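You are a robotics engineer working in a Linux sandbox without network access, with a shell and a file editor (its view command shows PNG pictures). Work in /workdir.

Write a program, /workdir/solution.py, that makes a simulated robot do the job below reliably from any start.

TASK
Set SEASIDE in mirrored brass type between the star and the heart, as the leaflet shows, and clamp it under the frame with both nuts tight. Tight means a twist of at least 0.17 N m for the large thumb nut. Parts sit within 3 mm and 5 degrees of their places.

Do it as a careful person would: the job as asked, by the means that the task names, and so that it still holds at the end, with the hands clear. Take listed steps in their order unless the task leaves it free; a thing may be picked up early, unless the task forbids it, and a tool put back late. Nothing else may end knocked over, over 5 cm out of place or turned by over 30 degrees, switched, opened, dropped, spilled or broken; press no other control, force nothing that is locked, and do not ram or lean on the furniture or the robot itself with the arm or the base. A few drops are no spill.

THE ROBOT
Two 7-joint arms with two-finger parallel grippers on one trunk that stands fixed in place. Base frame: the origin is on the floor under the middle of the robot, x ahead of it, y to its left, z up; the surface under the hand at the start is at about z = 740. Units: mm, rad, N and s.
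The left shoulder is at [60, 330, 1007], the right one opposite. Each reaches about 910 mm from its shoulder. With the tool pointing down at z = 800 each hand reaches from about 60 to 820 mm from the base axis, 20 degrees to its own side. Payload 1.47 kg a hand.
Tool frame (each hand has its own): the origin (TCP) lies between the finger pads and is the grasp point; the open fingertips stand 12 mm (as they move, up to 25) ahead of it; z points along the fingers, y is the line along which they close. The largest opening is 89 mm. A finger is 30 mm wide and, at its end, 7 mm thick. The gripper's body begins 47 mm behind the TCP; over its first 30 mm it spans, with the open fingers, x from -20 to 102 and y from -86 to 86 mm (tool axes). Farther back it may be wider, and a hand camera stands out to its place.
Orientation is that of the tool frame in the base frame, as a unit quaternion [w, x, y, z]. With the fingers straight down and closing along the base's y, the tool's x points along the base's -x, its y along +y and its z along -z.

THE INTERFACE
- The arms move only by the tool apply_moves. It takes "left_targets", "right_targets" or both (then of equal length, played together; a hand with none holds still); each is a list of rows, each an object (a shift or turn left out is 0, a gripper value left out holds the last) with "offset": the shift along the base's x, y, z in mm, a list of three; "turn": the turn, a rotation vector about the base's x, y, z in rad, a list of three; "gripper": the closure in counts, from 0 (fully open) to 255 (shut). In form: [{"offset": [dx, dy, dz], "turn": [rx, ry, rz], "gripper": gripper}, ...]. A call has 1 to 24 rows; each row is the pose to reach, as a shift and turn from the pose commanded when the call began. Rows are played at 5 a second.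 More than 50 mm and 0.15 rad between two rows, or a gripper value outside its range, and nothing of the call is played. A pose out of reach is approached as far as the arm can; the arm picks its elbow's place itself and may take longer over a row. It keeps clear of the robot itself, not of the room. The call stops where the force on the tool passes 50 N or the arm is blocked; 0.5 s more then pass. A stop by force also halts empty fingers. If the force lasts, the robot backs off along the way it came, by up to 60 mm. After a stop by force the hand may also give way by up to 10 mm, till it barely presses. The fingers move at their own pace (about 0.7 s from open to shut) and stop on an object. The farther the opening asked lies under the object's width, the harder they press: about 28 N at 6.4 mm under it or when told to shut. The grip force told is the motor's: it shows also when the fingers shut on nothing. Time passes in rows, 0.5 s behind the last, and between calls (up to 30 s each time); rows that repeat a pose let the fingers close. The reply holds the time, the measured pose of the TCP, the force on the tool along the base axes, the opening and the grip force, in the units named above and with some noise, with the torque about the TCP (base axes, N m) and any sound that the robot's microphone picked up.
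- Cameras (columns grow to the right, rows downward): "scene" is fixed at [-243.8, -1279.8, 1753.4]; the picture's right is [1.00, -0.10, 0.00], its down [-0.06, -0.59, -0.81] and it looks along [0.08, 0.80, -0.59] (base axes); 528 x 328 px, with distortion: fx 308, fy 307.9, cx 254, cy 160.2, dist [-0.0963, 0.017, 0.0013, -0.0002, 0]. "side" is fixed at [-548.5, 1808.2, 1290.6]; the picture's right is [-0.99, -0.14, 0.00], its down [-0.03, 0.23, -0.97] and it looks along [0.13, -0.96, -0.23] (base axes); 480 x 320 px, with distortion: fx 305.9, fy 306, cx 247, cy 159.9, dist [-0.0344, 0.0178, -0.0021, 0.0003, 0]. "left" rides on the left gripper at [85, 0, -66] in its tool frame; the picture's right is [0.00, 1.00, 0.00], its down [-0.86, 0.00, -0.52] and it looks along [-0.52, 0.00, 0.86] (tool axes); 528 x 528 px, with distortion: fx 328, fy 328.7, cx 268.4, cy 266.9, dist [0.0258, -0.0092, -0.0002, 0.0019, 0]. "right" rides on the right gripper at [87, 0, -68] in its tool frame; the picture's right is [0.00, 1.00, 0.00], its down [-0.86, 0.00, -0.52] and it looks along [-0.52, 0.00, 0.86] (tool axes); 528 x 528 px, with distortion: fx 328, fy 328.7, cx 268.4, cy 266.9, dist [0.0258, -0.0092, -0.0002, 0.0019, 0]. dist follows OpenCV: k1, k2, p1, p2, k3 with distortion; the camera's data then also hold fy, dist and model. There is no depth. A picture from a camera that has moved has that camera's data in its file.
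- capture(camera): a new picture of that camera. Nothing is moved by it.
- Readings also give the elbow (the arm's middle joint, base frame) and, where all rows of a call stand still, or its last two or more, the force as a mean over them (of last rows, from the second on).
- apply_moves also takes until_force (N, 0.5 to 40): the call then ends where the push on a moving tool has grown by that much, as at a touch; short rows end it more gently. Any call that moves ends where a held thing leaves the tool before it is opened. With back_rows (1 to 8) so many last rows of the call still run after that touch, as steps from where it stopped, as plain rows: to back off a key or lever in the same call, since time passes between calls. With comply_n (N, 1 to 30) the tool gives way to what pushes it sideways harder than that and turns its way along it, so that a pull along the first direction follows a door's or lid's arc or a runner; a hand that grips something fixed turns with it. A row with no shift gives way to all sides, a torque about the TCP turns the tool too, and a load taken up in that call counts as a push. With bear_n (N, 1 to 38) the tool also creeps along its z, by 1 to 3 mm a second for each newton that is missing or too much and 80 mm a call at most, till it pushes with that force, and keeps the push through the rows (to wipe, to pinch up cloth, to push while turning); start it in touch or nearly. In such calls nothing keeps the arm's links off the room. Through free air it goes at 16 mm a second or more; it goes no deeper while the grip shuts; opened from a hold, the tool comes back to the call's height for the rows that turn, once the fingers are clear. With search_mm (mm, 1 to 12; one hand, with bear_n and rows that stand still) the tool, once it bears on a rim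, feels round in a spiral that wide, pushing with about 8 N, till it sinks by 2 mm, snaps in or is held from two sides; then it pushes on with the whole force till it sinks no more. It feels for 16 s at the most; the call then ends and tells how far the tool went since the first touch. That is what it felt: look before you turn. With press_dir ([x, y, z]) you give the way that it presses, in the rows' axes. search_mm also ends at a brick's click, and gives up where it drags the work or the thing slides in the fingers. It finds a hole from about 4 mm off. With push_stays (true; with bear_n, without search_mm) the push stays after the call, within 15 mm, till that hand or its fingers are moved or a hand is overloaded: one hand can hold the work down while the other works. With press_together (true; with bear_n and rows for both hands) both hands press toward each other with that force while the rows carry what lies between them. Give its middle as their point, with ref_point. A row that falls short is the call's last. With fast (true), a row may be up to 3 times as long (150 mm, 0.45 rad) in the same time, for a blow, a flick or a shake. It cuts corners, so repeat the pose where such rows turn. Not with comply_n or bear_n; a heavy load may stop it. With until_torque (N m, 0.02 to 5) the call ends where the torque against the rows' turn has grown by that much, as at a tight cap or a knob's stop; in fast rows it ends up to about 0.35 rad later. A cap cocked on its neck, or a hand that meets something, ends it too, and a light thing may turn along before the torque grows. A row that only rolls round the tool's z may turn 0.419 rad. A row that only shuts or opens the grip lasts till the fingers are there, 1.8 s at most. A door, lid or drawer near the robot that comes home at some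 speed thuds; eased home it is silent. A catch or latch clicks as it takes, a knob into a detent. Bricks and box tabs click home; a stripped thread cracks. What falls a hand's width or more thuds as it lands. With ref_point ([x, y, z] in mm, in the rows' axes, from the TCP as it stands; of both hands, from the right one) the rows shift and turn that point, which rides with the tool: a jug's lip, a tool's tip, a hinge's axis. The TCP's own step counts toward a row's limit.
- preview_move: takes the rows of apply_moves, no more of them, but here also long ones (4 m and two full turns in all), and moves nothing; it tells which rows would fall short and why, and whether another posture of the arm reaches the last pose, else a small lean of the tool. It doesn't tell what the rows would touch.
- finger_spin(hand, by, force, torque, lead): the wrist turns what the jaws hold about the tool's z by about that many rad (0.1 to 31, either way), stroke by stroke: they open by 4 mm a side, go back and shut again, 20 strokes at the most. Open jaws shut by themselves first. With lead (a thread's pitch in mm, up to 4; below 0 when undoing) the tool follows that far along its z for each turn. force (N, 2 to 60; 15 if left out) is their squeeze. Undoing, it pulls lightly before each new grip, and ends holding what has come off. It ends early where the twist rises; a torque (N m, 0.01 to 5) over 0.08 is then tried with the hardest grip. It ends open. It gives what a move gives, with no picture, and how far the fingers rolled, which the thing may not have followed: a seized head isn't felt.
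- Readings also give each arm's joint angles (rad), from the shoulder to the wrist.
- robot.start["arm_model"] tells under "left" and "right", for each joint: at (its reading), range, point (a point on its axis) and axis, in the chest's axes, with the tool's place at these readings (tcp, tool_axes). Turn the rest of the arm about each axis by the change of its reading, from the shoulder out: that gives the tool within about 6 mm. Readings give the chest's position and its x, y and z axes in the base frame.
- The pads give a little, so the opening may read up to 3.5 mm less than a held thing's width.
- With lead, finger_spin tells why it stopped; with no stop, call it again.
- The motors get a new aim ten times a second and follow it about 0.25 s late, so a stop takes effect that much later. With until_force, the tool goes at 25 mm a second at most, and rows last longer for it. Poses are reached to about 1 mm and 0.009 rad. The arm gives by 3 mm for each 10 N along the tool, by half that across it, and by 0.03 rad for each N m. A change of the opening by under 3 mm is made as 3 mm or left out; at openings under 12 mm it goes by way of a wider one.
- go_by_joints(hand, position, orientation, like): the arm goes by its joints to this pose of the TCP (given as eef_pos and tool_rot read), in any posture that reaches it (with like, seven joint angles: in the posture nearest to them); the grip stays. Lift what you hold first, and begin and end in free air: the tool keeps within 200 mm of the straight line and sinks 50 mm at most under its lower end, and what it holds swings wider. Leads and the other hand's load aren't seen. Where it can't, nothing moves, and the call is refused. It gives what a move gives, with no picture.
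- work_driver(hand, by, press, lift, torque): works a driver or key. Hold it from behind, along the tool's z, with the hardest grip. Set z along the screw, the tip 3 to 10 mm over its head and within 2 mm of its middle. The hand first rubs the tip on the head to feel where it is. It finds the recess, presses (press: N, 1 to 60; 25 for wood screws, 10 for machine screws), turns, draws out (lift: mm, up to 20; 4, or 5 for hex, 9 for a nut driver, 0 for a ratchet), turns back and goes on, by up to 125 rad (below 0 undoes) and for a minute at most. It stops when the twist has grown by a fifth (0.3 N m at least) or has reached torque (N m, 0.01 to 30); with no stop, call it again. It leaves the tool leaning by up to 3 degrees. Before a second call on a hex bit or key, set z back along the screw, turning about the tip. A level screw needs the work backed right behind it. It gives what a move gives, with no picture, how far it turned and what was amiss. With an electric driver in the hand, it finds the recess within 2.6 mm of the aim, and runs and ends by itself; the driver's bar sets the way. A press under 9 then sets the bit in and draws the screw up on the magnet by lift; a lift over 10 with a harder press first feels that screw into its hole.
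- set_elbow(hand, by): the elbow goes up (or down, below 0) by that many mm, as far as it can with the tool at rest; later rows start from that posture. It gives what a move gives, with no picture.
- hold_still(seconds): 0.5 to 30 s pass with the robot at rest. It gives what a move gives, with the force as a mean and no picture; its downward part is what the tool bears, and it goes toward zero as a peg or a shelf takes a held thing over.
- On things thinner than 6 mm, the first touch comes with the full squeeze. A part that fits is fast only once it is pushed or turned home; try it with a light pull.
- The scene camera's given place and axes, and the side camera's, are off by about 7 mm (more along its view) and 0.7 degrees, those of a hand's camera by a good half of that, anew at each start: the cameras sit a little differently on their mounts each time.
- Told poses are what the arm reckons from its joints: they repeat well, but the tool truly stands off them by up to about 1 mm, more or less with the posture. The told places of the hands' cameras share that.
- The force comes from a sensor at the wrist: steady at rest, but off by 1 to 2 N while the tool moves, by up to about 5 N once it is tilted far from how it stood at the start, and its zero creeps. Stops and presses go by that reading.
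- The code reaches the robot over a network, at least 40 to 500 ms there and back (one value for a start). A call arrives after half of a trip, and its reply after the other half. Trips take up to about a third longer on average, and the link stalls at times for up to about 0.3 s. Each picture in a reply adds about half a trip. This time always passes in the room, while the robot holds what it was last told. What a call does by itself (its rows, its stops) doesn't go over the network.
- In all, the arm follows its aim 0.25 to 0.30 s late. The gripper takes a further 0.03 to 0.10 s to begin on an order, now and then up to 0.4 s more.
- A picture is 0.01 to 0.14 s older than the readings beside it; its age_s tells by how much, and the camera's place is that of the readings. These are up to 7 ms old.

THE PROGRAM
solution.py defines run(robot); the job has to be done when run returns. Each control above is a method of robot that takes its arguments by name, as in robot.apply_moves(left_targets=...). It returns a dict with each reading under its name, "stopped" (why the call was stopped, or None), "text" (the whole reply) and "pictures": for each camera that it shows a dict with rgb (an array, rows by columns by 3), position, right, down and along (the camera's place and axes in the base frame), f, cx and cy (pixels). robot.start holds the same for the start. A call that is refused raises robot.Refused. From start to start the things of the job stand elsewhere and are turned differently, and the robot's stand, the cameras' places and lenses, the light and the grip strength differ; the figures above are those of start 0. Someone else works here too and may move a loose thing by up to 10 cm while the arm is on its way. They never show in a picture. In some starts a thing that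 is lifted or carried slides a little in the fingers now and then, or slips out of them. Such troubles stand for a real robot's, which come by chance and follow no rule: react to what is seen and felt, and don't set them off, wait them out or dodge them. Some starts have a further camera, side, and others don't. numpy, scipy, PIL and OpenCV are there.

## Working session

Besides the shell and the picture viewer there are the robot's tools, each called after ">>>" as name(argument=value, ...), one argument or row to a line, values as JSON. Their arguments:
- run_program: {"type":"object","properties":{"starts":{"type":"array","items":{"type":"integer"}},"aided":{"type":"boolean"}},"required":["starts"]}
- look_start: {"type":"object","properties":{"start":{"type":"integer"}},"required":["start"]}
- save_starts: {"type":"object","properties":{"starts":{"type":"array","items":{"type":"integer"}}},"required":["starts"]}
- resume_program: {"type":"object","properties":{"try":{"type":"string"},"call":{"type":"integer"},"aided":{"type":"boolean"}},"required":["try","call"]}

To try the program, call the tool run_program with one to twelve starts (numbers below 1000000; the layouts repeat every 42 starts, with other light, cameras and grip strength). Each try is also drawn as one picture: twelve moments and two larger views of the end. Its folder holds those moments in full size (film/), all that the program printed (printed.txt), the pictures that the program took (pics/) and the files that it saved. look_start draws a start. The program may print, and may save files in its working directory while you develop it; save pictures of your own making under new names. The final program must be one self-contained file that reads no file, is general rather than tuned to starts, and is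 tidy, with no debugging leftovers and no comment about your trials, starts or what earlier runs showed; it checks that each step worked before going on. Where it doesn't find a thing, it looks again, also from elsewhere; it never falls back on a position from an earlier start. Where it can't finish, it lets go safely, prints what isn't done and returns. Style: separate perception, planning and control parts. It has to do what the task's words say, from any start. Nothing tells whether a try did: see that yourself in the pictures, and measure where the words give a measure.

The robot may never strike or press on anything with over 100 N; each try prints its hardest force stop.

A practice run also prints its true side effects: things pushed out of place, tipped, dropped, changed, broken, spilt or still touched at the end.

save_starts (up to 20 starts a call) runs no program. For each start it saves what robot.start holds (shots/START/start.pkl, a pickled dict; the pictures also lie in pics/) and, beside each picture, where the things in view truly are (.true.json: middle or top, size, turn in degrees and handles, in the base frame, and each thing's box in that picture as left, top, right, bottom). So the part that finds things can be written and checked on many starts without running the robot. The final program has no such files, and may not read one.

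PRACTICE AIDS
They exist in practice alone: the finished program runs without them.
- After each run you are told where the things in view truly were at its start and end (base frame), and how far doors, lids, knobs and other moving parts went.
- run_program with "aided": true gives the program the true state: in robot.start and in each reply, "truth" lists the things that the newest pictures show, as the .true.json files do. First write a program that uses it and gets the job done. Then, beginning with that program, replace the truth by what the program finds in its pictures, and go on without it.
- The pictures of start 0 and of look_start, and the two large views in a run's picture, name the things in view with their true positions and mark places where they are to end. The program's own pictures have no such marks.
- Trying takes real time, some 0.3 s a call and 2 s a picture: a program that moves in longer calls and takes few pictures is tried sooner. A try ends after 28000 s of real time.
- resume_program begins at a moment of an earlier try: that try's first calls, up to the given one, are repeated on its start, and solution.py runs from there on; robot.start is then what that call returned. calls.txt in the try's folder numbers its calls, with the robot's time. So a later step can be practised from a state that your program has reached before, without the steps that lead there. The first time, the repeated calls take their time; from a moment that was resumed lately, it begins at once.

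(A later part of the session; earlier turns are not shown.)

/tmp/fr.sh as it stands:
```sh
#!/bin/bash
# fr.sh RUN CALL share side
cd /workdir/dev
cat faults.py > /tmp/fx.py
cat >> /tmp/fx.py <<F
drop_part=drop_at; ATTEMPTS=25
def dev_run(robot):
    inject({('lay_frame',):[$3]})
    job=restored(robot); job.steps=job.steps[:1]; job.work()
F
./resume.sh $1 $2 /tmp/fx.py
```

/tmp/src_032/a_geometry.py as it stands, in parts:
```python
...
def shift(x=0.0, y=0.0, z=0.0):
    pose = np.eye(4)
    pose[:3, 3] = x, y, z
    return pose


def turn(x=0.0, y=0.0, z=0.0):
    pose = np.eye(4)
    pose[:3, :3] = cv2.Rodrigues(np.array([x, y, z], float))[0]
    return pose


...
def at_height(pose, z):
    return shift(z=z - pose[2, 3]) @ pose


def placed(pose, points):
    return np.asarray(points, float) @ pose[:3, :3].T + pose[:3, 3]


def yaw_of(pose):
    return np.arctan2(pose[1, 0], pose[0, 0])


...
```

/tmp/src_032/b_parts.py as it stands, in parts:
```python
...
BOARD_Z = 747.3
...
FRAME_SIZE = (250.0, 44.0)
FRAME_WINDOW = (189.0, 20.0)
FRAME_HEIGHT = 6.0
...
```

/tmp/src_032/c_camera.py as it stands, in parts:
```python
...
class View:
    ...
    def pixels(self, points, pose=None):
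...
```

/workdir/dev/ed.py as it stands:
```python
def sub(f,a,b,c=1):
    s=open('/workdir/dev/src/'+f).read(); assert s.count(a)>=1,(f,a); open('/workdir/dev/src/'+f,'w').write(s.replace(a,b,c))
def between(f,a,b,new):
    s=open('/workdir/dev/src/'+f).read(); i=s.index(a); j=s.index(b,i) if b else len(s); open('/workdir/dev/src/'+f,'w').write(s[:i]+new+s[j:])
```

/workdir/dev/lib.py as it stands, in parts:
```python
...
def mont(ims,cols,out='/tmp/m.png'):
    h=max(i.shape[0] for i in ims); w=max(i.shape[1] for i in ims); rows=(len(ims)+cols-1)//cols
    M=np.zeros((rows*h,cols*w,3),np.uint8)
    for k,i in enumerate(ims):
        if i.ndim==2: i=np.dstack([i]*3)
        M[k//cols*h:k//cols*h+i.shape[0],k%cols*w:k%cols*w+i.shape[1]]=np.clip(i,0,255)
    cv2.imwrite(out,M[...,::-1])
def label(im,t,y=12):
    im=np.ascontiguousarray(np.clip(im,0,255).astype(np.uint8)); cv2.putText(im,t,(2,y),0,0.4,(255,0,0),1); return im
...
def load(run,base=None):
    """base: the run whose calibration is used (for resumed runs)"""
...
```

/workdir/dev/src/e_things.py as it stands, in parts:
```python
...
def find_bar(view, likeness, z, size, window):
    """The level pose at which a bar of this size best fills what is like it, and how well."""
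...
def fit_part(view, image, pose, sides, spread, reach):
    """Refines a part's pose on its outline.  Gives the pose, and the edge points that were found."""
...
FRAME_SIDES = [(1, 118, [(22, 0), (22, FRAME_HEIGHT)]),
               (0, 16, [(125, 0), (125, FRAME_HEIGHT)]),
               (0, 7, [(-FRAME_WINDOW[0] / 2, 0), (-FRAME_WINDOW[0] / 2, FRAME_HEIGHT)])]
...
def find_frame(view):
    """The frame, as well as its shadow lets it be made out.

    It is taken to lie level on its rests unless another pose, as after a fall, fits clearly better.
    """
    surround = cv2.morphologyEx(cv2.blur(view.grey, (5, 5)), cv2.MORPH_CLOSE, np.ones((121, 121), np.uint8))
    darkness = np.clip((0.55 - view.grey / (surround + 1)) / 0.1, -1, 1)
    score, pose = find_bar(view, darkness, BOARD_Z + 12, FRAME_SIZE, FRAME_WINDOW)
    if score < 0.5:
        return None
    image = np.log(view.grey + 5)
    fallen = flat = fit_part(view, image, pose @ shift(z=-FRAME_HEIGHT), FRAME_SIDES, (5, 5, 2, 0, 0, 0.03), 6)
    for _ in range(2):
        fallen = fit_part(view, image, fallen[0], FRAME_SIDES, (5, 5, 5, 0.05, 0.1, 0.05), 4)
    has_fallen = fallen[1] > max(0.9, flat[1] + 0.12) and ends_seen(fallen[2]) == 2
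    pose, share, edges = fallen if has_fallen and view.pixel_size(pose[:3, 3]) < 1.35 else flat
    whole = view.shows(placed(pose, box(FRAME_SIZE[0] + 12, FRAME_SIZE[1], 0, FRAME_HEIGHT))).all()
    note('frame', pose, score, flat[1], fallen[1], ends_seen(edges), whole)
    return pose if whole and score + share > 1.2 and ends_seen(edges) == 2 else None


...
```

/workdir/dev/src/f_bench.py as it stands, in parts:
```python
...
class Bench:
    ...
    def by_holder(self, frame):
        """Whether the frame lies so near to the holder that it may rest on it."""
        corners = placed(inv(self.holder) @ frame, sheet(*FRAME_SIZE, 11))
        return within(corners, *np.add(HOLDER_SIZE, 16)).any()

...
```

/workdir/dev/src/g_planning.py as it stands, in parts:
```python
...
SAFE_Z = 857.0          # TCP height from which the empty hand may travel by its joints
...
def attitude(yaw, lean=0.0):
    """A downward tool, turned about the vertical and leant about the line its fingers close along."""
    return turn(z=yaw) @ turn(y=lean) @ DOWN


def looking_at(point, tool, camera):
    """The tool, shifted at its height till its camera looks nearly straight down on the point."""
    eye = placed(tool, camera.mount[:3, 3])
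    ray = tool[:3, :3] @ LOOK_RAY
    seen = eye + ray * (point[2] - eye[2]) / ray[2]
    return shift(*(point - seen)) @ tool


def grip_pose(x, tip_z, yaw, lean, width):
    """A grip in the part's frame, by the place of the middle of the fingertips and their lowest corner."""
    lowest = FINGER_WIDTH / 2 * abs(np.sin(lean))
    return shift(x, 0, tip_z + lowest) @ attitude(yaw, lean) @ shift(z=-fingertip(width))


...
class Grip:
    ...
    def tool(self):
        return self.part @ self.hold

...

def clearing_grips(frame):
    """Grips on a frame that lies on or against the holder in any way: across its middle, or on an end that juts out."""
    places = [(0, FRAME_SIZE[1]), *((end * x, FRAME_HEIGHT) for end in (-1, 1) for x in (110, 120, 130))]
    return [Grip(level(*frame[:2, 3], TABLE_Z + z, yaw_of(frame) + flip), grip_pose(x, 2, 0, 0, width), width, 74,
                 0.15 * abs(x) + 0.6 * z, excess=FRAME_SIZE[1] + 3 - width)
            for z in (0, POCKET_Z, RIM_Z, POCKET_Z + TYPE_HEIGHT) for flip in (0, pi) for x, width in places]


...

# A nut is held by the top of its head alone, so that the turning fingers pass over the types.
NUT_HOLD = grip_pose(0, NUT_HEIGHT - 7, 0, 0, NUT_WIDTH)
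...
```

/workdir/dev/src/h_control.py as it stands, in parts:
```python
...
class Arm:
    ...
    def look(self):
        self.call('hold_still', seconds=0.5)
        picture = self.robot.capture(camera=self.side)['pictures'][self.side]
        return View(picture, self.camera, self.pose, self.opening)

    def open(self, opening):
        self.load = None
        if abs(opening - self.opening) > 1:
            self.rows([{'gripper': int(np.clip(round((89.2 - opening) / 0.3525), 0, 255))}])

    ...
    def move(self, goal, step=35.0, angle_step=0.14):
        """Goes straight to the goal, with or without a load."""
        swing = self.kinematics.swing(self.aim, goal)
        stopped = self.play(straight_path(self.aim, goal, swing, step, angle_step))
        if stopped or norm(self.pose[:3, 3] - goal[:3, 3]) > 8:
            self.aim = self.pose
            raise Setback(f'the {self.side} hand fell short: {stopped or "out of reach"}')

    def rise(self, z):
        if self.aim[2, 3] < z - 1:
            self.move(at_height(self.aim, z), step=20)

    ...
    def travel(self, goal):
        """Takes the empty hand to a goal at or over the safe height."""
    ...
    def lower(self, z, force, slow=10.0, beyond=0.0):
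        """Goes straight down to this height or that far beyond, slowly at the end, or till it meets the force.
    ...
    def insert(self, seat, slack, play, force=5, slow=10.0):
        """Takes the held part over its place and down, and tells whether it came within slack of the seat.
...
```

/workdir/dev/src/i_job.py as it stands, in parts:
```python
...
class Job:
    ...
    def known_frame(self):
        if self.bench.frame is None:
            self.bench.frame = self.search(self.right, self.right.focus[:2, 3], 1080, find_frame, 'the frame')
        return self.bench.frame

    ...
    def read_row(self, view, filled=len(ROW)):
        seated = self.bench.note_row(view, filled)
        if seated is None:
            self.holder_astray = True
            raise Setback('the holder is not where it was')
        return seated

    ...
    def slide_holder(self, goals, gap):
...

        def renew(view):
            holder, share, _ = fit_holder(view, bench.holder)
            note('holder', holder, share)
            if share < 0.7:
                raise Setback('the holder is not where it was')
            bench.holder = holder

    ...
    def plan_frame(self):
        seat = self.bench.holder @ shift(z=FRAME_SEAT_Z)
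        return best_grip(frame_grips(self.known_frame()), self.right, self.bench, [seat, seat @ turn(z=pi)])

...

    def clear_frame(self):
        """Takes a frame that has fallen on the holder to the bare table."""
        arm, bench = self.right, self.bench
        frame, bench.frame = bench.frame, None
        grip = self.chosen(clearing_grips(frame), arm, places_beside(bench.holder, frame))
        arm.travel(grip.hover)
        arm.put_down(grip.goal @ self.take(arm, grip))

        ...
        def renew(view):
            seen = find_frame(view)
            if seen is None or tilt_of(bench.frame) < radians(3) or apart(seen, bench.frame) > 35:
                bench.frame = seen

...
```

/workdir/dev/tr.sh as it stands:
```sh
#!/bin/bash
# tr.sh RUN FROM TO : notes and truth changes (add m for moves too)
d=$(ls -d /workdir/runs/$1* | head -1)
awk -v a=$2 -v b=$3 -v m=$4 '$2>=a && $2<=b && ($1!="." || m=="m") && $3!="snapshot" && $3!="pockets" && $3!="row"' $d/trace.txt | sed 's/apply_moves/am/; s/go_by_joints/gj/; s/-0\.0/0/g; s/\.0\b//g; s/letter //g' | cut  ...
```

```bash
cd /workdir/dev; cat > /tmp/b.py <<'E'
from lib import *
def fits(view):
    surround = cv2.morphologyEx(cv2.blur(view.grey, (5, 5)), cv2.MORPH_CLOSE, np.ones((121, 121), np.uint8))
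    darkness = np.clip((0.55 - view.grey / (surround + 1)) / 0.1, -1, 1)
    score, pose = find_bar(view, darkness, BOARD_Z + 12, FRAME_SIZE, FRAME_WINDOW)
    image = np.log(view.grey + 5); out=[]
    for roll in radians((0,25,-25,45,-45)):
        f=(pose@turn(x=roll)@shift(z=-FRAME_HEIGHT),)
        for reach in (8,4,4):
            f = fit_part(view, image, f[0], FRAME_SIDES, (5, 5, 5, 0.1, 0.1, 0.05), reach)
        out.append(f)
    return score,out
V=load('034_start45','033_start45')
for n,v in V.items():
    T=[t for t in v.truth if 'frame' in t['name']]
    if not T or v.tool[2,3]<950 or n>470: continue
    t=T[0]; s,out=fits(v)
    print(n,'cam',v.pose[:3,3].round(),t['centre'],t['tilt'],'%.2f'%s,' | '.join('%.0f %.0f %.0f t%.0f %.2f'%(*(placed(f[0],(0,0,3))-t['centre']),np.degrees(np.arcsin(f[0][0,2])),f[1]) for f in out))
E
./py /tmp/b.py
```

```text
197 cam [ 706. -272. 1054.] [711.0, -376.0, 759.0] 0 0.98 1 -0 23 t0 0.65 | 1 -0 23 t0 0.65 | 1 -0 23 t0 0.65 | 1 -0 23 t0 0.65 | 8 1 -2 t-39 0.83
208 cam [ 190.  -47. 1129.] [445.0, -57.0, 750.0] 20 0.62 -1 -0 -3 t22 0.96 | -1 -0 -3 t22 0.96 | -1 -0 -3 t22 0.96 | 4 -6 -29 t51 0.86 | -14 1 15 t-87 0.84
211 cam [ 193.   -3. 1129.] [445.0, -57.0, 750.0] 20 0.61 -1 -1 -3 t22 0.97 | -1 -1 -3 t22 0.97 | -1 -1 -3 t22 0.98 | -24 -3 8 t71 0.81 | -3 -0 -2 t-89 0.85
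223 cam [ 183. -172. 1129.] [446.0, -56.0, 750.0] 19 0.62 -1 0 -4 t21 0.98 | -1 0 -4 t21 0.98 | -1 0 -4 t21 0.98 | -4 -6 -16 t50 0.81 | -1 0 -4 t21 0.98
235 cam [ 187. -168. 1129.] [452.0, -53.0, 743.0] 0 0.68 1 -1 -3 t11 0.91 | 1 -1 -3 t11 0.91 | 1 -1 -3 t11 0.91 | 1 -1 -3 t11 0.91 | 1 -1 -3 t11 0.91
238 cam [ 193. -133. 1130.] [452.0, -53.0, 743.0] 0 0.68 0 -0 -2 t11 0.93 | 0 -0 -2 t11 0.93 | 0 -0 -2 t11 0.93 | 0 -0 -2 t11 0.93 | 0 -0 -2 t11 0.93
241 cam [ 193. -263. 1129.] [452.0, -53.0, 743.0] 0 0.70 -2 -1 1 t12 0.89 | -2 -2 2 t12 0.89 | -2 -1 1 t12 0.89 | -4 -3 5 t13 0.87 | -2 -2 3 t12 0.89
255 cam [ 235. -167. 1129.] [480.0, -54.0, 743.0] 0 0.92 -1 -1 -3 t3 1.00 | -1 -1 -3 t3 1.00 | -1 -1 -3 t3 1.00 | -6 -1 -2 t23 0.87 | -1 -1 -3 t3 1.00
259 cam [ 482. -157. 1054.] [480.0, -54.0, 743.0] 0 0.87 1 -0 -0 t0 0.98 | 1 -0 -0 t0 0.98 | 1 -0 -0 t0 0.98 | 1 -0 -0 t0 0.98 | 1 -0 -0 t0 0.98
270 cam [ 182.  -59. 1129.] [435.0, -42.0, 754.0] 31 0.71 -11 -1 0 t10 0.79 | -11 -1 0 t10 0.79 | -11 -1 0 t10 0.79 | -32 9 32 t68 0.78 | -8 -3 -6 t-74 0.78
284 cam [ 235. -168. 1129.] [495.0, -40.0, 747.0] 178 0.94 0 -1 -5 t2 0.99 | 0 -1 -5 t2 0.99 | 0 -1 -5 t2 0.99 | -12 1 -10 t50 0.83 | 0 -1 -5 t2 0.99
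288 cam [ 488. -145. 1053.] [495.0, -40.0, 747.0] 178 0.91 1 -2 -1 t1 0.99 | 1 -2 -1 t1 0.99 | 1 -2 -1 t1 0.99 | 1 -2 -1 t1 0.99 | 1 -2 -1 t1 0.99
299 cam [ 182.  -51. 1128.] [430.0, -32.0, 756.0] 143 0.71 -33 -15 21 t-13 0.67 | -12 -0 3 t21 0.85 | -32 -15 19 t-15 0.67 | -2 -2 -3 t38 0.72 | -16 -0 -1 t-66 0.77
311 cam [ 183. -168. 1130.] [493.0, -48.0, 754.0] 173 0.87 -19 -12 14 t12 0.85 | -20 -12 16 t13 0.84 | -20 -12 15 t12 0.85 | -22 -13 17 t13 0.84 | -19 -12 14 t12 0.85
314 cam [ 193. -134. 1130.] [493.0, -48.0, 754.0] 173 0.86 -20 -11 15 t12 0.86 | -21 -11 16 t12 0.85 | -20 -11 15 t12 0.86 | -22 -12 17 t12 0.85 | -20 -11 15 t12 0.86
317 cam [ 193. -264. 1129.] [493.0, -48.0, 754.0] 173 0.84 -17 -15 12 t16 0.85 | -20 -18 17 t17 0.84 | -20 -18 17 t17 0.84 | -23 -19 20 t18 0.84 | -19 -17 16 t17 0.84
320 cam [ 313. -133. 1129.] [493.0, -48.0, 754.0] 173 0.87 -1 -1 -2 t11 0.99 | -1 -1 -1 t11 0.99 | -1 -1 -2 t11 0.99 | -1 -1 -1 t11 0.99 | -1 -1 -2 t11 0.99
323 cam [ 312. -263. 1129.] [493.0, -48.0, 754.0] 173 0.87 0 1 -3 t6 1.00 | 0 1 -3 t6 1.00 | 0 1 -3 t6 1.00 | -17 -20 24 t26 0.83 | 0 1 -3 t6 1.00
326 cam [ 193.   -3. 1129.] [493.0, -48.0, 754.0] 173 0.86 1 -1 -4 t8 0.96 | 1 -1 -4 t8 0.96 | 1 -1 -4 t8 0.96 | -6 6 -11 t36 0.80 | 1 -1 -4 t8 0.96
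340 cam [ 235.  -56. 1129.] [481.0, -54.0, 743.0] 180 0.92 -2 -1 -2 t3 1.00 | -2 -1 -2 t3 1.00 | -2 -1 -2 t3 1.00 | -11 0 -12 t51 0.84 | -3 -1 -1 t-69 0.90
344 cam [ 476.   48. 1053.] [481.0, -54.0, 743.0] 180 0.89 -1 1 -1 t1 1.00 | -1 1 -1 t1 1.00 | -1 1 -1 t1 1.00 | -1 1 -1 t1 1.00 | -1 1 -1 t0 1.00
355 cam [ 182.  -12. 1129.] [429.0, -25.0, 755.0] 144 0.71 -37 -8 27 t-21 0.61 | -11 -2 2 t20 0.83 | -37 -8 28 t-19 0.61 | -23 -4 10 t57 0.35 | -32 -17 20 t-33 0.63
369 cam [ 236. -160. 1129.] [493.0, -25.0, 747.0] 8 0.95 -0 -0 -4 t-6 1.00 | -0 -0 -4 t-6 1.00 | -0 -0 -4 t-6 1.00 | -4 0 -6 t19 0.66 | -0 -0 -4 t-6 1.00
373 cam [ 488. -128. 1054.] [493.0, -25.0, 747.0] 8 0.92 2 -0 11 t-6 0.73 | 2 -0 11 t-6 0.73 | 2 -0 11 t-6 0.73 | 2 -0 11 t-6 0.73 | 2 -0 11 t-6 0.73
384 cam [ 182.  -35. 1129.] [425.0, -18.0, 755.0] 35 0.70 -12 -0 2 t16 0.83 | -12 -0 2 t16 0.83 | -14 -0 2 t-79 0.79 | -13 4 7 t32 0.43 | -14 -0 2 t-79 0.79
395 cam [ 183.  -21. 1129.] [423.0, -18.0, 756.0] 37 0.71 -37 -16 29 t-5 0.64 | -11 -1 1 t19 0.83 | -29 -9 16 t-47 0.66 | -25 -3 10 t44 0.78 | -30 -9 17 t-48 0.66
406 cam [ 182.  -22. 1129.] [423.0, -18.0, 756.0] 38 0.72 -39 -17 32 t-0 0.64 | -12 1 4 t21 0.80 | -36 -15 27 t-4 0.64 | -29 -5 18 t44 0.77 | -31 -9 19 t-51 0.67
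418 cam [ 182. -151. 1129.] [430.0, -17.0, 754.0] 30 0.69 -11 1 -1 t3 0.77 | -11 1 -1 t3 0.77 | -12 1 -2 t-65 0.77 | -20 1 10 t70 0.84 | -11 1 -1 t3 0.77
429 cam [ 183.  -19. 1129.] [430.0, -17.0, 754.0] 30 0.69 -12 -0 0 t5 0.81 | -12 -0 0 t5 0.81 | -12 -0 0 t5 0.81 | -23 1 14 t69 0.82 | -14 -0 1 t-69 0.78
432 cam [ 192.   -3. 1129.] [430.0, -17.0, 754.0] 30 0.70 -12 0 0 t3 0.80 | -12 0 0 t3 0.80 | -12 0 0 t3 0.80 | -23 2 14 t70 0.84 | -14 -0 1 t-65 0.77
443 cam [ 182.  -20. 1129.] [430.0, -17.0, 753.0] 30 0.69 -12 -0 1 t5 0.80 | -12 -0 1 t5 0.79 | -12 -0 1 t5 0.79 | -23 -1 15 t69 0.78 | -14 -0 2 t-69 0.77
454 cam [ 183. -150. 1129.] [438.0, -17.0, 750.0] 20 0.58 1 1 -5 t22 0.97 | 1 1 -5 t22 0.97 | 1 1 -5 t22 0.97 | -1 -7 -21 t51 0.79 | 3 1 -11 t-86 0.90
457 cam [ 192. -134. 1129.] [438.0, -17.0, 750.0] 20 0.60 0 0 -5 t22 0.96 | 0 0 -5 t22 0.96 | 0 0 -5 t22 0.96 | -8 1 -10 t52 0.82 | 2 0 -10 t-84 0.91
460 cam [ 193. -264. 1129.] [438.0, -17.0, 750.0] 20 0.50 -1 0 -2 t22 0.95 | 0 2 -5 t22 0.95 | -6 -0 4 t-84 0.93 | -14 -22 -3 t54 0.74 | -6 -0 3 t-84 0.92
463 cam [ 312. -133. 1129.] [438.0, -17.0, 750.0] 20 0.61 -1 -0 -3 t22 0.99 | -1 -0 -3 t22 0.99 | -1 -0 -3 t22 0.99 | -1 -0 -3 t22 0.99 | -1 0 -5 t-56 0.93
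```

```bash
cd /workdir/dev; cat > /tmp/e.py <<'E'
import sys; sys.path.insert(0,'/workdir/dev')
from ed import *
between('g_planning.py','def clearing_grips','# A nut is held by the top','''HOOK_OPENING = 30


def facing(holder, frame):
    """The level pose on the holder's axis, abreast of the frame, whose y points to the frame."""
    x, y, _ = placed(inv(holder), frame[:3, 3])
    return holder @ shift(x) @ turn(z=0 if y > 0 else pi)


def hooking_ways(holder, frame):
    """Ways to draw a leaning frame off the holder, by a finger in its window: the tool's first and last pose."""
    beside = facing(holder, frame)
    window = placed(inv(beside) @ frame, (0, 0, FRAME_HEIGHT / 2))[1]
    return [[beside @ shift(y=y + HOOK_OPENING / 2) @ grip_pose(0, 2.5, yaw, 0, HOOK_OPENING) for y in (window + 3.5, 84)]
            for yaw in (0, pi)]


''')
between('i_job.py','    def clear_frame','        def renew(view):\n            seen = find_frame','''    def free_frame(self):
        """Looks at a frame that has fallen by the holder from its own side, and draws it off if it leans there."""
        arm, bench = self.right, self.bench
        frame, bench.frame = bench.frame, None
        viewpoint = shift(z=960) @ attitude(yaw_of(facing(bench.holder, frame)) - pi / 2, -0.16)
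        arm.travel(looking_at(frame[:3, 3], viewpoint, arm.camera))
        view = arm.look()
        self.read_row(view)
        bench.frame = find_frame(view)
        if self.plan_frame() is None:
            first, last = min(hooking_ways(bench.holder, bench.frame), key=lambda way: abs(arm.kinematics.roll(way[0])))
            arm.focus, bench.frame = last, None
            arm.travel(at_height(first, SAFE_Z))
            arm.open(HOOK_OPENING)
            arm.lower(first[2, 3], force=3, slow=25)
            arm.move(at_height(last, arm.aim[2, 3]), step=8)
            arm.rise(SAFE_Z)

    def lay_frame(self):
        arm, bench = self.right, self.bench
        if bench.by_holder(self.known_frame()):
            self.free_frame()

''')
sub('e_things.py','''    for _ in range(2):
        fallen = fit_part(view, image, fallen[0], FRAME_SIDES, (5, 5, 5, 0.05, 0.1, 0.05), 4)''','''    for reach in (8, 4, 4):
        fallen = fit_part(view, image, fallen[0], FRAME_SIDES, (5, 5, 5, 0.1, 0.1, 0.05), reach)''')
E
python3 /tmp/e.py; /tmp/fr.sh 033_start45 192 "(40,-50),(20,-25),(8,-10),(5,-7),(3,-4),(0,-12),(0,0)"
```

```text
/workdir/runs/033_start45
2062 ../solution.py
```

>>> resume_program(
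  try="033_start45",
  call=192,
  aided=true,
)

```text
start 45: the program ran to its end; ended at 984 s after 417 calls; force stops 0; side effects: none; picture: runs/035_start45/film.png
truly, at the start (base frame, mm): type holder middle [613.0, -85.0, 760.0], turned -60.0 degrees; star type middle [662.0, 118.0, 760.0], turned -90.0 degrees; letter s type middle [734.0, 178.0, 760.0], turned 90.0 degrees; letter e type middle [594.0, 288.0, 760.0], turned 135.0 degrees; letter a type middle [590.0, 118.0, 760.0], turned -90.0 degrees; letter s type middle [675.0, 241.0, 760.0], turned -26.0 degrees; letter i type middle [590.0, 238.0, 760.0], turned -96.0 degrees; letter d type middle [749.0, 228.0, 760.0], turned 7.0 degrees; letter e type middle [662.0, 178.0, 760.0], turned -180.0 degrees; heart type middle [607.0, 185.0, 760.0], turned -152.0 degrees; clamp frame middle [711.0, -376.0, 759.0], turned -91.0 degrees; large thumb nut middle [612.0, -305.0, 758.0], turned -91.0 degrees; large thumb nut middle [593.0, -351.0, 758.0], turned -2.0 degrees; clamp board middle [656.0, -375.0, 748.0], turned -91.0 degrees; type board middle [660.0, 220.0, 744.0], turned -90.0 degrees; letter t type middle [662.0, 298.0, 760.0], turned 85.0 degrees
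truly, at the end (base frame, mm): type holder middle [401.0, -8.0, 760.0], turned -91.0 degrees; star type middle [400.0, -93.0, 766.0], turned -90.0 degrees; letter s type middle [401.0, -8.0, 766.0], turned 90.0 degrees; letter e type middle [401.0, -50.0, 766.0], turned -91.0 degrees; letter a type middle [401.0, -29.0, 766.0], turned -90.0 degrees; letter s type middle [401.0, -71.0, 766.0], turned -90.0 degrees; letter i type middle [401.0, 13.0, 766.0], turned -90.0 degrees; letter d type middle [401.0, 34.0, 766.0], turned -91.0 degrees; letter e type middle [402.0, 55.0, 766.0], turned -91.0 degrees; heart type middle [402.0, 76.0, 766.0], turned -91.0 degrees; clamp frame middle [415.0, -17.0, 773.0], turned -92.0 degrees; large thumb nut middle [612.0, -305.0, 758.0], turned -91.0 degrees; large thumb nut middle [593.0, -351.0, 758.0], turned -2.0 degrees; eyelet tin middle [565.0, -625.0, 755.0], turned -84.0 degrees; red tape gun middle [449.0, -727.0, 769.0], turned 0.0 degrees; clamp board middle [656.0, -375.0, 748.0], turned -91.0 degrees
efusal
<run_path>.Setback: go_by_joints was refused: it found no way there; nothing moved
```

```bash
cd /workdir/dev; cat > /tmp/fl.sh <<'E'
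grep -E "^(#|T)" /workdir/runs/$1*/trace.txt | grep -vE "snapshot|# [0-9]+ (row|off|held|plan)" | sed -E 's/(star|heart|letter .) type\([^)]*\) y[-0-9.]+ t0;? ?//g; s/(large thumb nut|clamp board|type board)\([^)]*\) y[-0-9.]+ t0;? ?//g' | grep -vE "^T [0-9]+ *$" | cut -c1-130 | head -${2:-120}
E
chmod +x /tmp/fl.sh; /tmp/fl.sh 035
```

```text
T 197 clamp frame(711.0, -376.0, 759.0) y-91.0 t0; title stamp leaflet(916.0, -96.0, 873.0) y-90.0 t0; eyelet tin(565.0, -625.0, 7
# 197 frame <710.5 -374.7 754.6|0.0 0.0 89.4> 0.98 0.63 0.68 2 True
# 203 DROP <441.2 -42.9 807.8|180.0 0.0 89.6> 40 -50
# 204 SETBACK lay_frame [] a part slipped out of the right hand
T 208 clamp frame(447.0, -58.0, 750.0) y-91.0 t19
# 208 frame <439.1 -58.8 745.3|0.0 0.0 88.9> 0.63 0.55 0.97 2 True
# 211 frame <439.1 -59.0 745.5|0.0 0.0 88.9> 0.63 0.56 0.94 2 True
# 214 frame <439.2 -58.6 744.9|0.0 0.0 88.9> 0.62 0.56 0.98 2 True
# 217 frame <444.6 -59.0 745.4|20.6 0.1 88.8> 0.67 0.52 0.98 2 True
# 220 frame <449.2 -57.2 747.2|0.0 0.0 89.4> 0.85 0.51 0.77 2 True
T 230 clamp frame(476.0, -58.0, 743.0) y-91.0 t0
# 230 frame <474.3 -59.1 737.8|0.0 0.0 89.5> 0.91 1.00 1.00 2 True
# 234 frame <476.5 -59.4 738.4|0.0 0.0 89.3> 0.88 0.97 0.99 2 True
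# 242 DROP <421.9 -47.5 815.7|-180.0 0.0 -90.4> 20 -25
# 243 SETBACK lay_frame [] a part slipped out of the right hand
T 247 clamp frame(430.0, -32.0, 756.0) y-91.0 t37
# 247 frame <415.2 -34.0 752.0|0.0 0.0 89.6> 0.70 0.79 0.69 2 True
# 250 frame <431.5 -31.2 755.2|0.0 0.0 90.2> 0.74 0.52 0.64 2 True
T 259 clamp frame(433.0, -32.0, 755.0) y-91.0 t34
# 259 frame <421.6 -33.6 750.5|0.0 0.0 89.6> 0.69 0.75 0.75 2 True
# 259 SETBACK lay_frame [] no grip has room and is within reach
# 262 frame <433.0 -29.6 750.5|0.0 0.0 89.4> 0.70 0.82 0.79 2 True
T 271 clamp frame(435.0, -32.0, 754.0) y-91.0 t32
# 271 frame <421.2 -32.7 754.5|0.0 0.0 89.6> 0.65 0.75 0.76 2 True
# 271 SETBACK lay_frame [] no grip has room and is within reach
# 274 frame <434.8 -31.2 747.7|0.0 0.0 89.4> 0.68 0.80 0.73 2 True
T 283 clamp frame(436.0, -32.0, 754.0) y-91.0 t31
# 283 frame <422.9 -32.7 752.6|0.0 0.0 89.4> 0.64 0.47 0.77 2 True
# 286 frame <426.3 -32.1 746.5|0.0 0.0 89.3> 0.69 0.78 0.80 1 True
# 289 frame <433.0 -31.3 748.9|32.4 1.8 88.8> 0.66 0.49 0.95 2 True
# 289 SETBACK lay_frame [] no grip has room and is within reach
# 292 frame <438.5 -30.8 755.5|0.0 0.0 90.1> 0.70 0.60 0.68 1 True
# 295 frame <423.5 -32.7 752.3|0.0 0.0 89.5> 0.65 0.47 0.74 2 True
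# 298 frame <425.4 -32.0 748.2|0.0 0.0 89.3> 0.69 0.68 0.77 1 True
# 301 frame <433.6 -31.8 748.9|31.9 1.3 89.0> 0.68 0.49 0.97 2 True
T 310 clamp frame(437.0, -31.0, 753.0) y-91.0 t30
# 310 frame <427.0 -32.5 750.4|0.0 0.0 89.5> 0.63 0.56 0.72 2 True
# 313 frame <425.6 -31.8 749.8|0.0 0.0 89.5> 0.70 0.79 0.79 2 True
# 313 SETBACK lay_frame [] no grip has room and is within reach
# 316 frame <439.3 -29.1 752.5|0.0 0.0 89.9> 0.71 0.58 0.77 1 True
# 319 frame <427.8 -32.6 749.1|0.0 0.0 89.6> 0.64 0.56 0.66 2 True
# 322 frame <425.4 -31.7 750.5|0.0 0.0 89.5> 0.68 0.79 0.80 1 True
# 325 frame <434.6 -31.2 748.4|31.6 1.1 89.0> 0.64 0.52 0.96 2 True
T 334 clamp frame(438.0, -31.0, 753.0) y-91.0 t29
# 334 frame <427.2 -31.3 750.4|0.0 0.0 89.5> 0.61 0.56 0.61 2 True
# 337 frame <424.7 -31.0 751.3|0.0 0.0 89.5> 0.67 0.81 0.82 2 True
# 337 SETBACK lay_frame [] no grip has room and is within reach
# 340 frame <439.0 -29.7 749.3|0.0 0.0 89.5> 0.73 0.79 0.77 1 True
# 343 frame <427.9 -31.8 750.6|0.0 0.0 89.4> 0.61 0.55 0.61 2 True
# 346 frame <425.3 -31.5 751.6|0.0 0.0 89.5> 0.67 0.80 0.79 2 True
T 355 clamp frame(440.0, -31.0, 753.0) y-91.0 t28
# 355 frame <428.3 -31.3 750.4|0.0 0.0 89.5> 0.58 0.58 0.57 2 True
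# 358 frame <425.8 -31.5 751.3|0.0 0.0 89.6> 0.65 0.79 0.78 2 True
# 358 SETBACK lay_frame [] no grip has room and is within reach
# 361 frame <440.1 -30.2 748.3|0.0 0.0 89.5> 0.76 0.83 0.79 2 True
# 371 frame <429.1 -32.0 750.3|0.0 0.0 89.4> 0.58 0.57 0.57 2 True
# 374 frame <425.7 -32.0 750.7|0.0 0.0 89.6> 0.64 0.78 0.77 2 True
# 374 SETBACK lay_frame [] no grip has room and is within reach
# 377 frame <440.3 -29.5 749.1|0.0 0.0 89.4> 0.75 0.86 0.96 1 True
# 380 frame <429.1 -31.5 750.8|0.0 0.0 89.4> 0.58 0.56 0.56 2 True
# 383 frame <426.1 -31.6 751.1|0.0 0.0 89.5> 0.65 0.78 0.78 2 True
T 392 clamp frame(443.0, -30.0, 751.0) y-91.0 t21
# 392 frame <440.6 -30.1 745.1|24.1 1.5 88.7> 0.60 0.57 0.95 2 True
# 392 SETBACK lay_frame [] no grip has room and is within reach
# 395 frame <449.3 -20.5 768.6|0.0 0.0 90.1> 0.80 0.44 0.69 1 True
# 398 frame <440.7 -31.9 744.5|24.6 -0.3 89.6> 0.58 0.56 0.95 2 True
T 408 clamp frame(444.0, -30.0, 750.0) y-91.0 t20
# 408 frame <441.3 -29.6 745.3|23.0 2.0 88.4> 0.59 0.33 0.96 2 True
# 408 SETBACK lay_frame [] no grip has room and is within reach
# 411 frame <450.6 -23.2 762.9|0.0 0.0 89.5> 0.80 0.79 0.79 1 True
# 414 frame <441.4 -30.2 745.0|23.7 1.0 88.8> 0.58 0.58 0.95 2 True
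T 424 clamp frame(445.0, -30.0, 750.0) y-91.0 t20
# 424 frame <442.3 -29.7 745.0|22.7 1.3 88.8> 0.61 0.58 0.96 2 True
# 424 SETBACK lay_frame [] no grip has room and is within reach
# 427 frame <451.5 -23.1 762.3|0.0 0.0 89.5> 0.79 0.73 0.78 1 True
# 430 frame <442.6 -30.2 744.8|22.9 1.0 88.9> 0.59 0.57 0.95 2 True
T 440 clamp frame(447.0, -30.0, 750.0) y-91.0 t19
# 440 frame <444.4 -29.0 744.8|21.3 1.6 88.6> 0.61 0.49 0.95 2 True
# 440 SETBACK lay_frame [] no grip has room and is within reach
# 443 frame <453.6 -22.6 761.8|0.0 0.0 89.4> 0.84 0.82 0.86 1 True
# 446 frame <444.2 -29.5 744.5|21.2 1.0 88.8> 0.61 0.49 0.95 2 True
T 456 clamp frame(449.0, -30.0, 743.0) y-91.0 t0
# 456 frame <449.9 -30.1 738.6|16.3 0.5 89.3> 0.61 0.41 0.96 2 True
# 456 SETBACK lay_frame [] no grip has room and is within reach
# 459 frame <453.9 -21.6 755.1|0.0 0.0 89.5> 0.83 0.84 0.84 1 True
# 462 frame <449.4 -29.4 738.9|15.3 1.4 88.7> 0.64 0.43 0.97 2 True
T 472 clamp frame(476.0, -30.0, 743.0) y-91.0 t0
# 472 frame <474.2 -31.0 737.9|0.0 0.0 89.4> 0.91 1.00 1.00 2 True
# 476 frame <477.1 -30.9 738.2|0.0 0.0 89.2> 0.88 0.99 0.99 2 True
# 484 DROP <410.0 -32.0 815.9|180.0 0.0 -90.4> 8 -10
# 485 SETBACK lay_frame [] a part slipped out of the right hand
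T 489 clamp frame(415.0, -17.0, 773.0) y-92.0 t51
# 489 frame <404.4 -8.7 750.6|0.0 0.0 89.5> 0.61 0.74 0.88 2 True
# 492 SETBACK lay_frame [] the holder is not where it was
# 495 frame <404.9 -8.7 750.3|0.0 0.0 89.5> 0.61 0.74 0.88 2 True
T 500 red tape gun(449.0, -727.0, 769.0) y0.0 t0
# 507 SETBACK lay_frame [] go_by_joints was refused: it found no way there; nothing moved
# 511 frame <404.5 -9.0 750.2|0.0 0.0 89.5> 0.59 0.77 0.87 2 True
# 514 SETBACK lay_frame [] the holder is not where it was
# 517 frame <404.8 -9.0 749.9|0.0 0.0 89.4> 0.63 0.76 0.87 2 True
# 546 SETBACK lay_frame [] go_by_joints was refused: it found no way there; nothing moved
# 550 frame <405.1 -8.9 749.4|0.0 0.0 89.4> 0.63 0.77 0.88 2 True
# 553 SETBACK lay_frame [] the holder is not where it was
# 556 frame <405.5 -8.5 750.4|0.0 0.0 89.4> 0.61 0.76 0.89 2 True
# 567 SETBACK lay_frame [] go_by_joints was refused: it found no way there; nothing moved
# 571 frame <404.8 -8.6 750.0|0.0 0.0 89.5> 0.62 0.74 0.89 2 True
# 574 SETBACK lay_frame [] the holder is not where it was
# 577 frame <405.3 -8.2 749.7|0.0 0.0 89.3> 0.61 0.73 0.82 2 True
# 588 SETBACK lay_frame [] go_by_joints was refused: it found no way there; nothing moved
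# 592 frame <404.9 -8.3 750.1|0.0 0.0 89.4> 0.62 0.74 0.62 2 True
# 595 SETBACK lay_frame [] the holder is not where it was
# 598 frame <405.3 -8.9 750.3|0.0 0.0 89.3> 0.61 0.75 0.86 2 True
# 609 SETBACK lay_frame [] go_by_joints was refused: it found no way there; nothing moved
Traceback (most recent call last):
The above exception was the direct cause of the following exception:
Traceback (most recent call last):
```

```bash
cd /workdir/dev; ./tr.sh 035 247 259 m | cut -c1-200; ./tr.sh 035 298 310 m | cut -c1-200; ./tr.sh 035 490 512 m | cut -c1-200; cat > /tmp/b.py <<'E'
from lib import *
ims=[]
V=load('035_start45','033_start45')
for n in (220,250,292,395,459,489,492):
    v=V[n]; c=v.pixels(np.array([420,-30,760.])).astype(int); x0=max(0,c[0]-180); y0=max(0,c[1]-70)
    ims.append(label(cv2.resize(np.sqrt(v.rgb[y0:y0+140,x0:x0+360]/255)*255,None,fx=2,fy=2,interpolation=cv2.INTER_CUBIC),f'{n}'))
mont(ims,2)
E
./py /tmp/b.py
```

```text
T 247 star type(400, -93, 766) y-90 t0; i type(401, 13, 766) y-90 t0; heart type(402, 76, 766) y-90 t0; clamp frame(430, -32, 756) y-91 t37
# 247 frame <415.2 -34 752|0 0 89.6> 0.70 0.79 0.69 2 True
. 248 gj r  390.8 [400, -37.2, 960.2] F [0, 0.4, -0.2] w 88.4 0  
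# 250 frame <431.5 -31.2 755.2|0 0 90.2> 0.74 0.52 0.64 2 True
. 251 gj r  395.4 [449.9, -31.2, 856.7] F [-0.4, 0.5, 0.2] w 88.4 0  
. 252 am r  396.6 [449.9, -31, 856.9] F [-0.2, 0.5, 0.1] w 30 0.1  
. 253 am r {'until_force': 3} 401.3 [450.3, -30.7, 782.6] F [0.5, 0.1, 0.5] w 30 0.1 row 20: TOUCH 
. 254 am r  403.3 [500.9, -32.1, 782.7] F [0, 0.3, -0.3] w 30 0.1  
. 255 am r  404.8 [500.3, -31.7, 856.8] F [-0.2, 0.5, -1.2] w 30 0.1  
. 256 gj r  407.1 [346.5, -32, 1080.2] F [-0.4, -0.2, -0.5] w 30 0  
. 257 am r  408.2 [346.8, -31.8, 1080.3] F [-0.2, 0.1, -0.2] w 88.8 0.1  
T 259 clamp frame(433, -32, 755) y-91 t34
# 259 frame <421.6 -33.6 750.5|0 0 89.6> 0.69 0.75 0.75 2 True
# 259 SETBACK lay_frame [] no grip has room and is within reach
# 298 frame <425.4 -32 748.2|0 0 89.3> 0.69 0.68 0.77 1 True
. 299 gj r  479.4 [410, 0.2, 1079.5] F [0, 0.2, -0.3] w 88.8 0  
# 301 frame <433.6 -31.8 748.9|31.9 1.3 89> 0.68 0.49 0.97 2 True
. 302 gj r  483.4 [452.9, -31.5, 856.8] F [-0.3, 0.2, -0.4] w 88.8 0  
. 303 am r  485.4 [453.5, -32.3, 856.9] F [-0.2, 0.4, -0.7] w 30.4 0  
. 304 am r {'until_force': 3} 490.2 [454.4, -31.7, 780.5] F [0.3, 0.3, 0.1] w 30.4 0.1 row 20: TOUCH 
. 305 am r  492 [500.6, -31.9, 780.2] F [-0.2, 0, -0.1] w 30.4 0  
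. 306 am r  493.4 [500.1, -31.9, 857.6] F [-0.1, 0.2, -0.1] w 30.4 0.1  
. 307 gj r  495.6 [346.5, -32.4, 1079.9] F [-0.1, 0.1, 0.4] w 30.4 0.2  
. 308 am r  497 [346.7, -32.5, 1079.8] F [-0.2, 0.3, 0.1] w 88.4 0  
T 310 clamp frame(437, -31, 753) y-91 t30
# 310 frame <427 -32.5 750.4|0 0 89.5> 0.63 0.56 0.72 2 True
. 490 gj r  817.4 [389.9, -11.7, 960.9] F [0, -0.3, 0.4] w 88.8 0.1  
# 492 SETBACK lay_frame [] the holder is not where it was
. 493 gj r  822.9 [280.3, -31.6, 1080.1] F [0.5, 0.1, 0.1] w 88.8 0.1  
# 495 frame <404.9 -8.7 750.3|0 0 89.5> 0.61 0.74 0.88 2 True
. 496 gj r  827.2 [349.5, -480.3, 1000] F [0.3, 0.1, 0.4] w 88.8 0  
. 497 gj l  829.9 [454, 116, 1100] F [0.7, -0.5, -0.5] w 30 0  
. 498 am l  832 [453.9, 114.5, 1100] F [0.6, -0.5, -0.5] w 88.8 0.1  
T 500 red tape gun(449, -727, 769) y0 t0
. 501 gj l  835.4 [411, 130.5, 1100.3] F [0.7, -0.4, -0.2] w 88.8 0  
. 504 gj l  838.4 [351.4, -6.8, 900.6] F [0.8, -0.6, -0.4] w 88.8 0  
# 507 SETBACK lay_frame [] gj was refused: it found no way there; nothing moved
. 508 gj l  842.7 [349.4, 480.1, 1000.7] F [0.5, -0.3, -0.5] w 88.8 0  
. 509 gj r  845.3 [279.7, -31, 1079.9] F [0.5, -0.3, 0] w 88.8 0.1  
# 511 frame <404.5 -9 750.2|0 0 89.5> 0.59 0.77 0.87 2 True
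. 512 gj r  850.9 [390.1, -12.2, 960.2] F [0.3, -0.1, 0] w 88.8 0  
```

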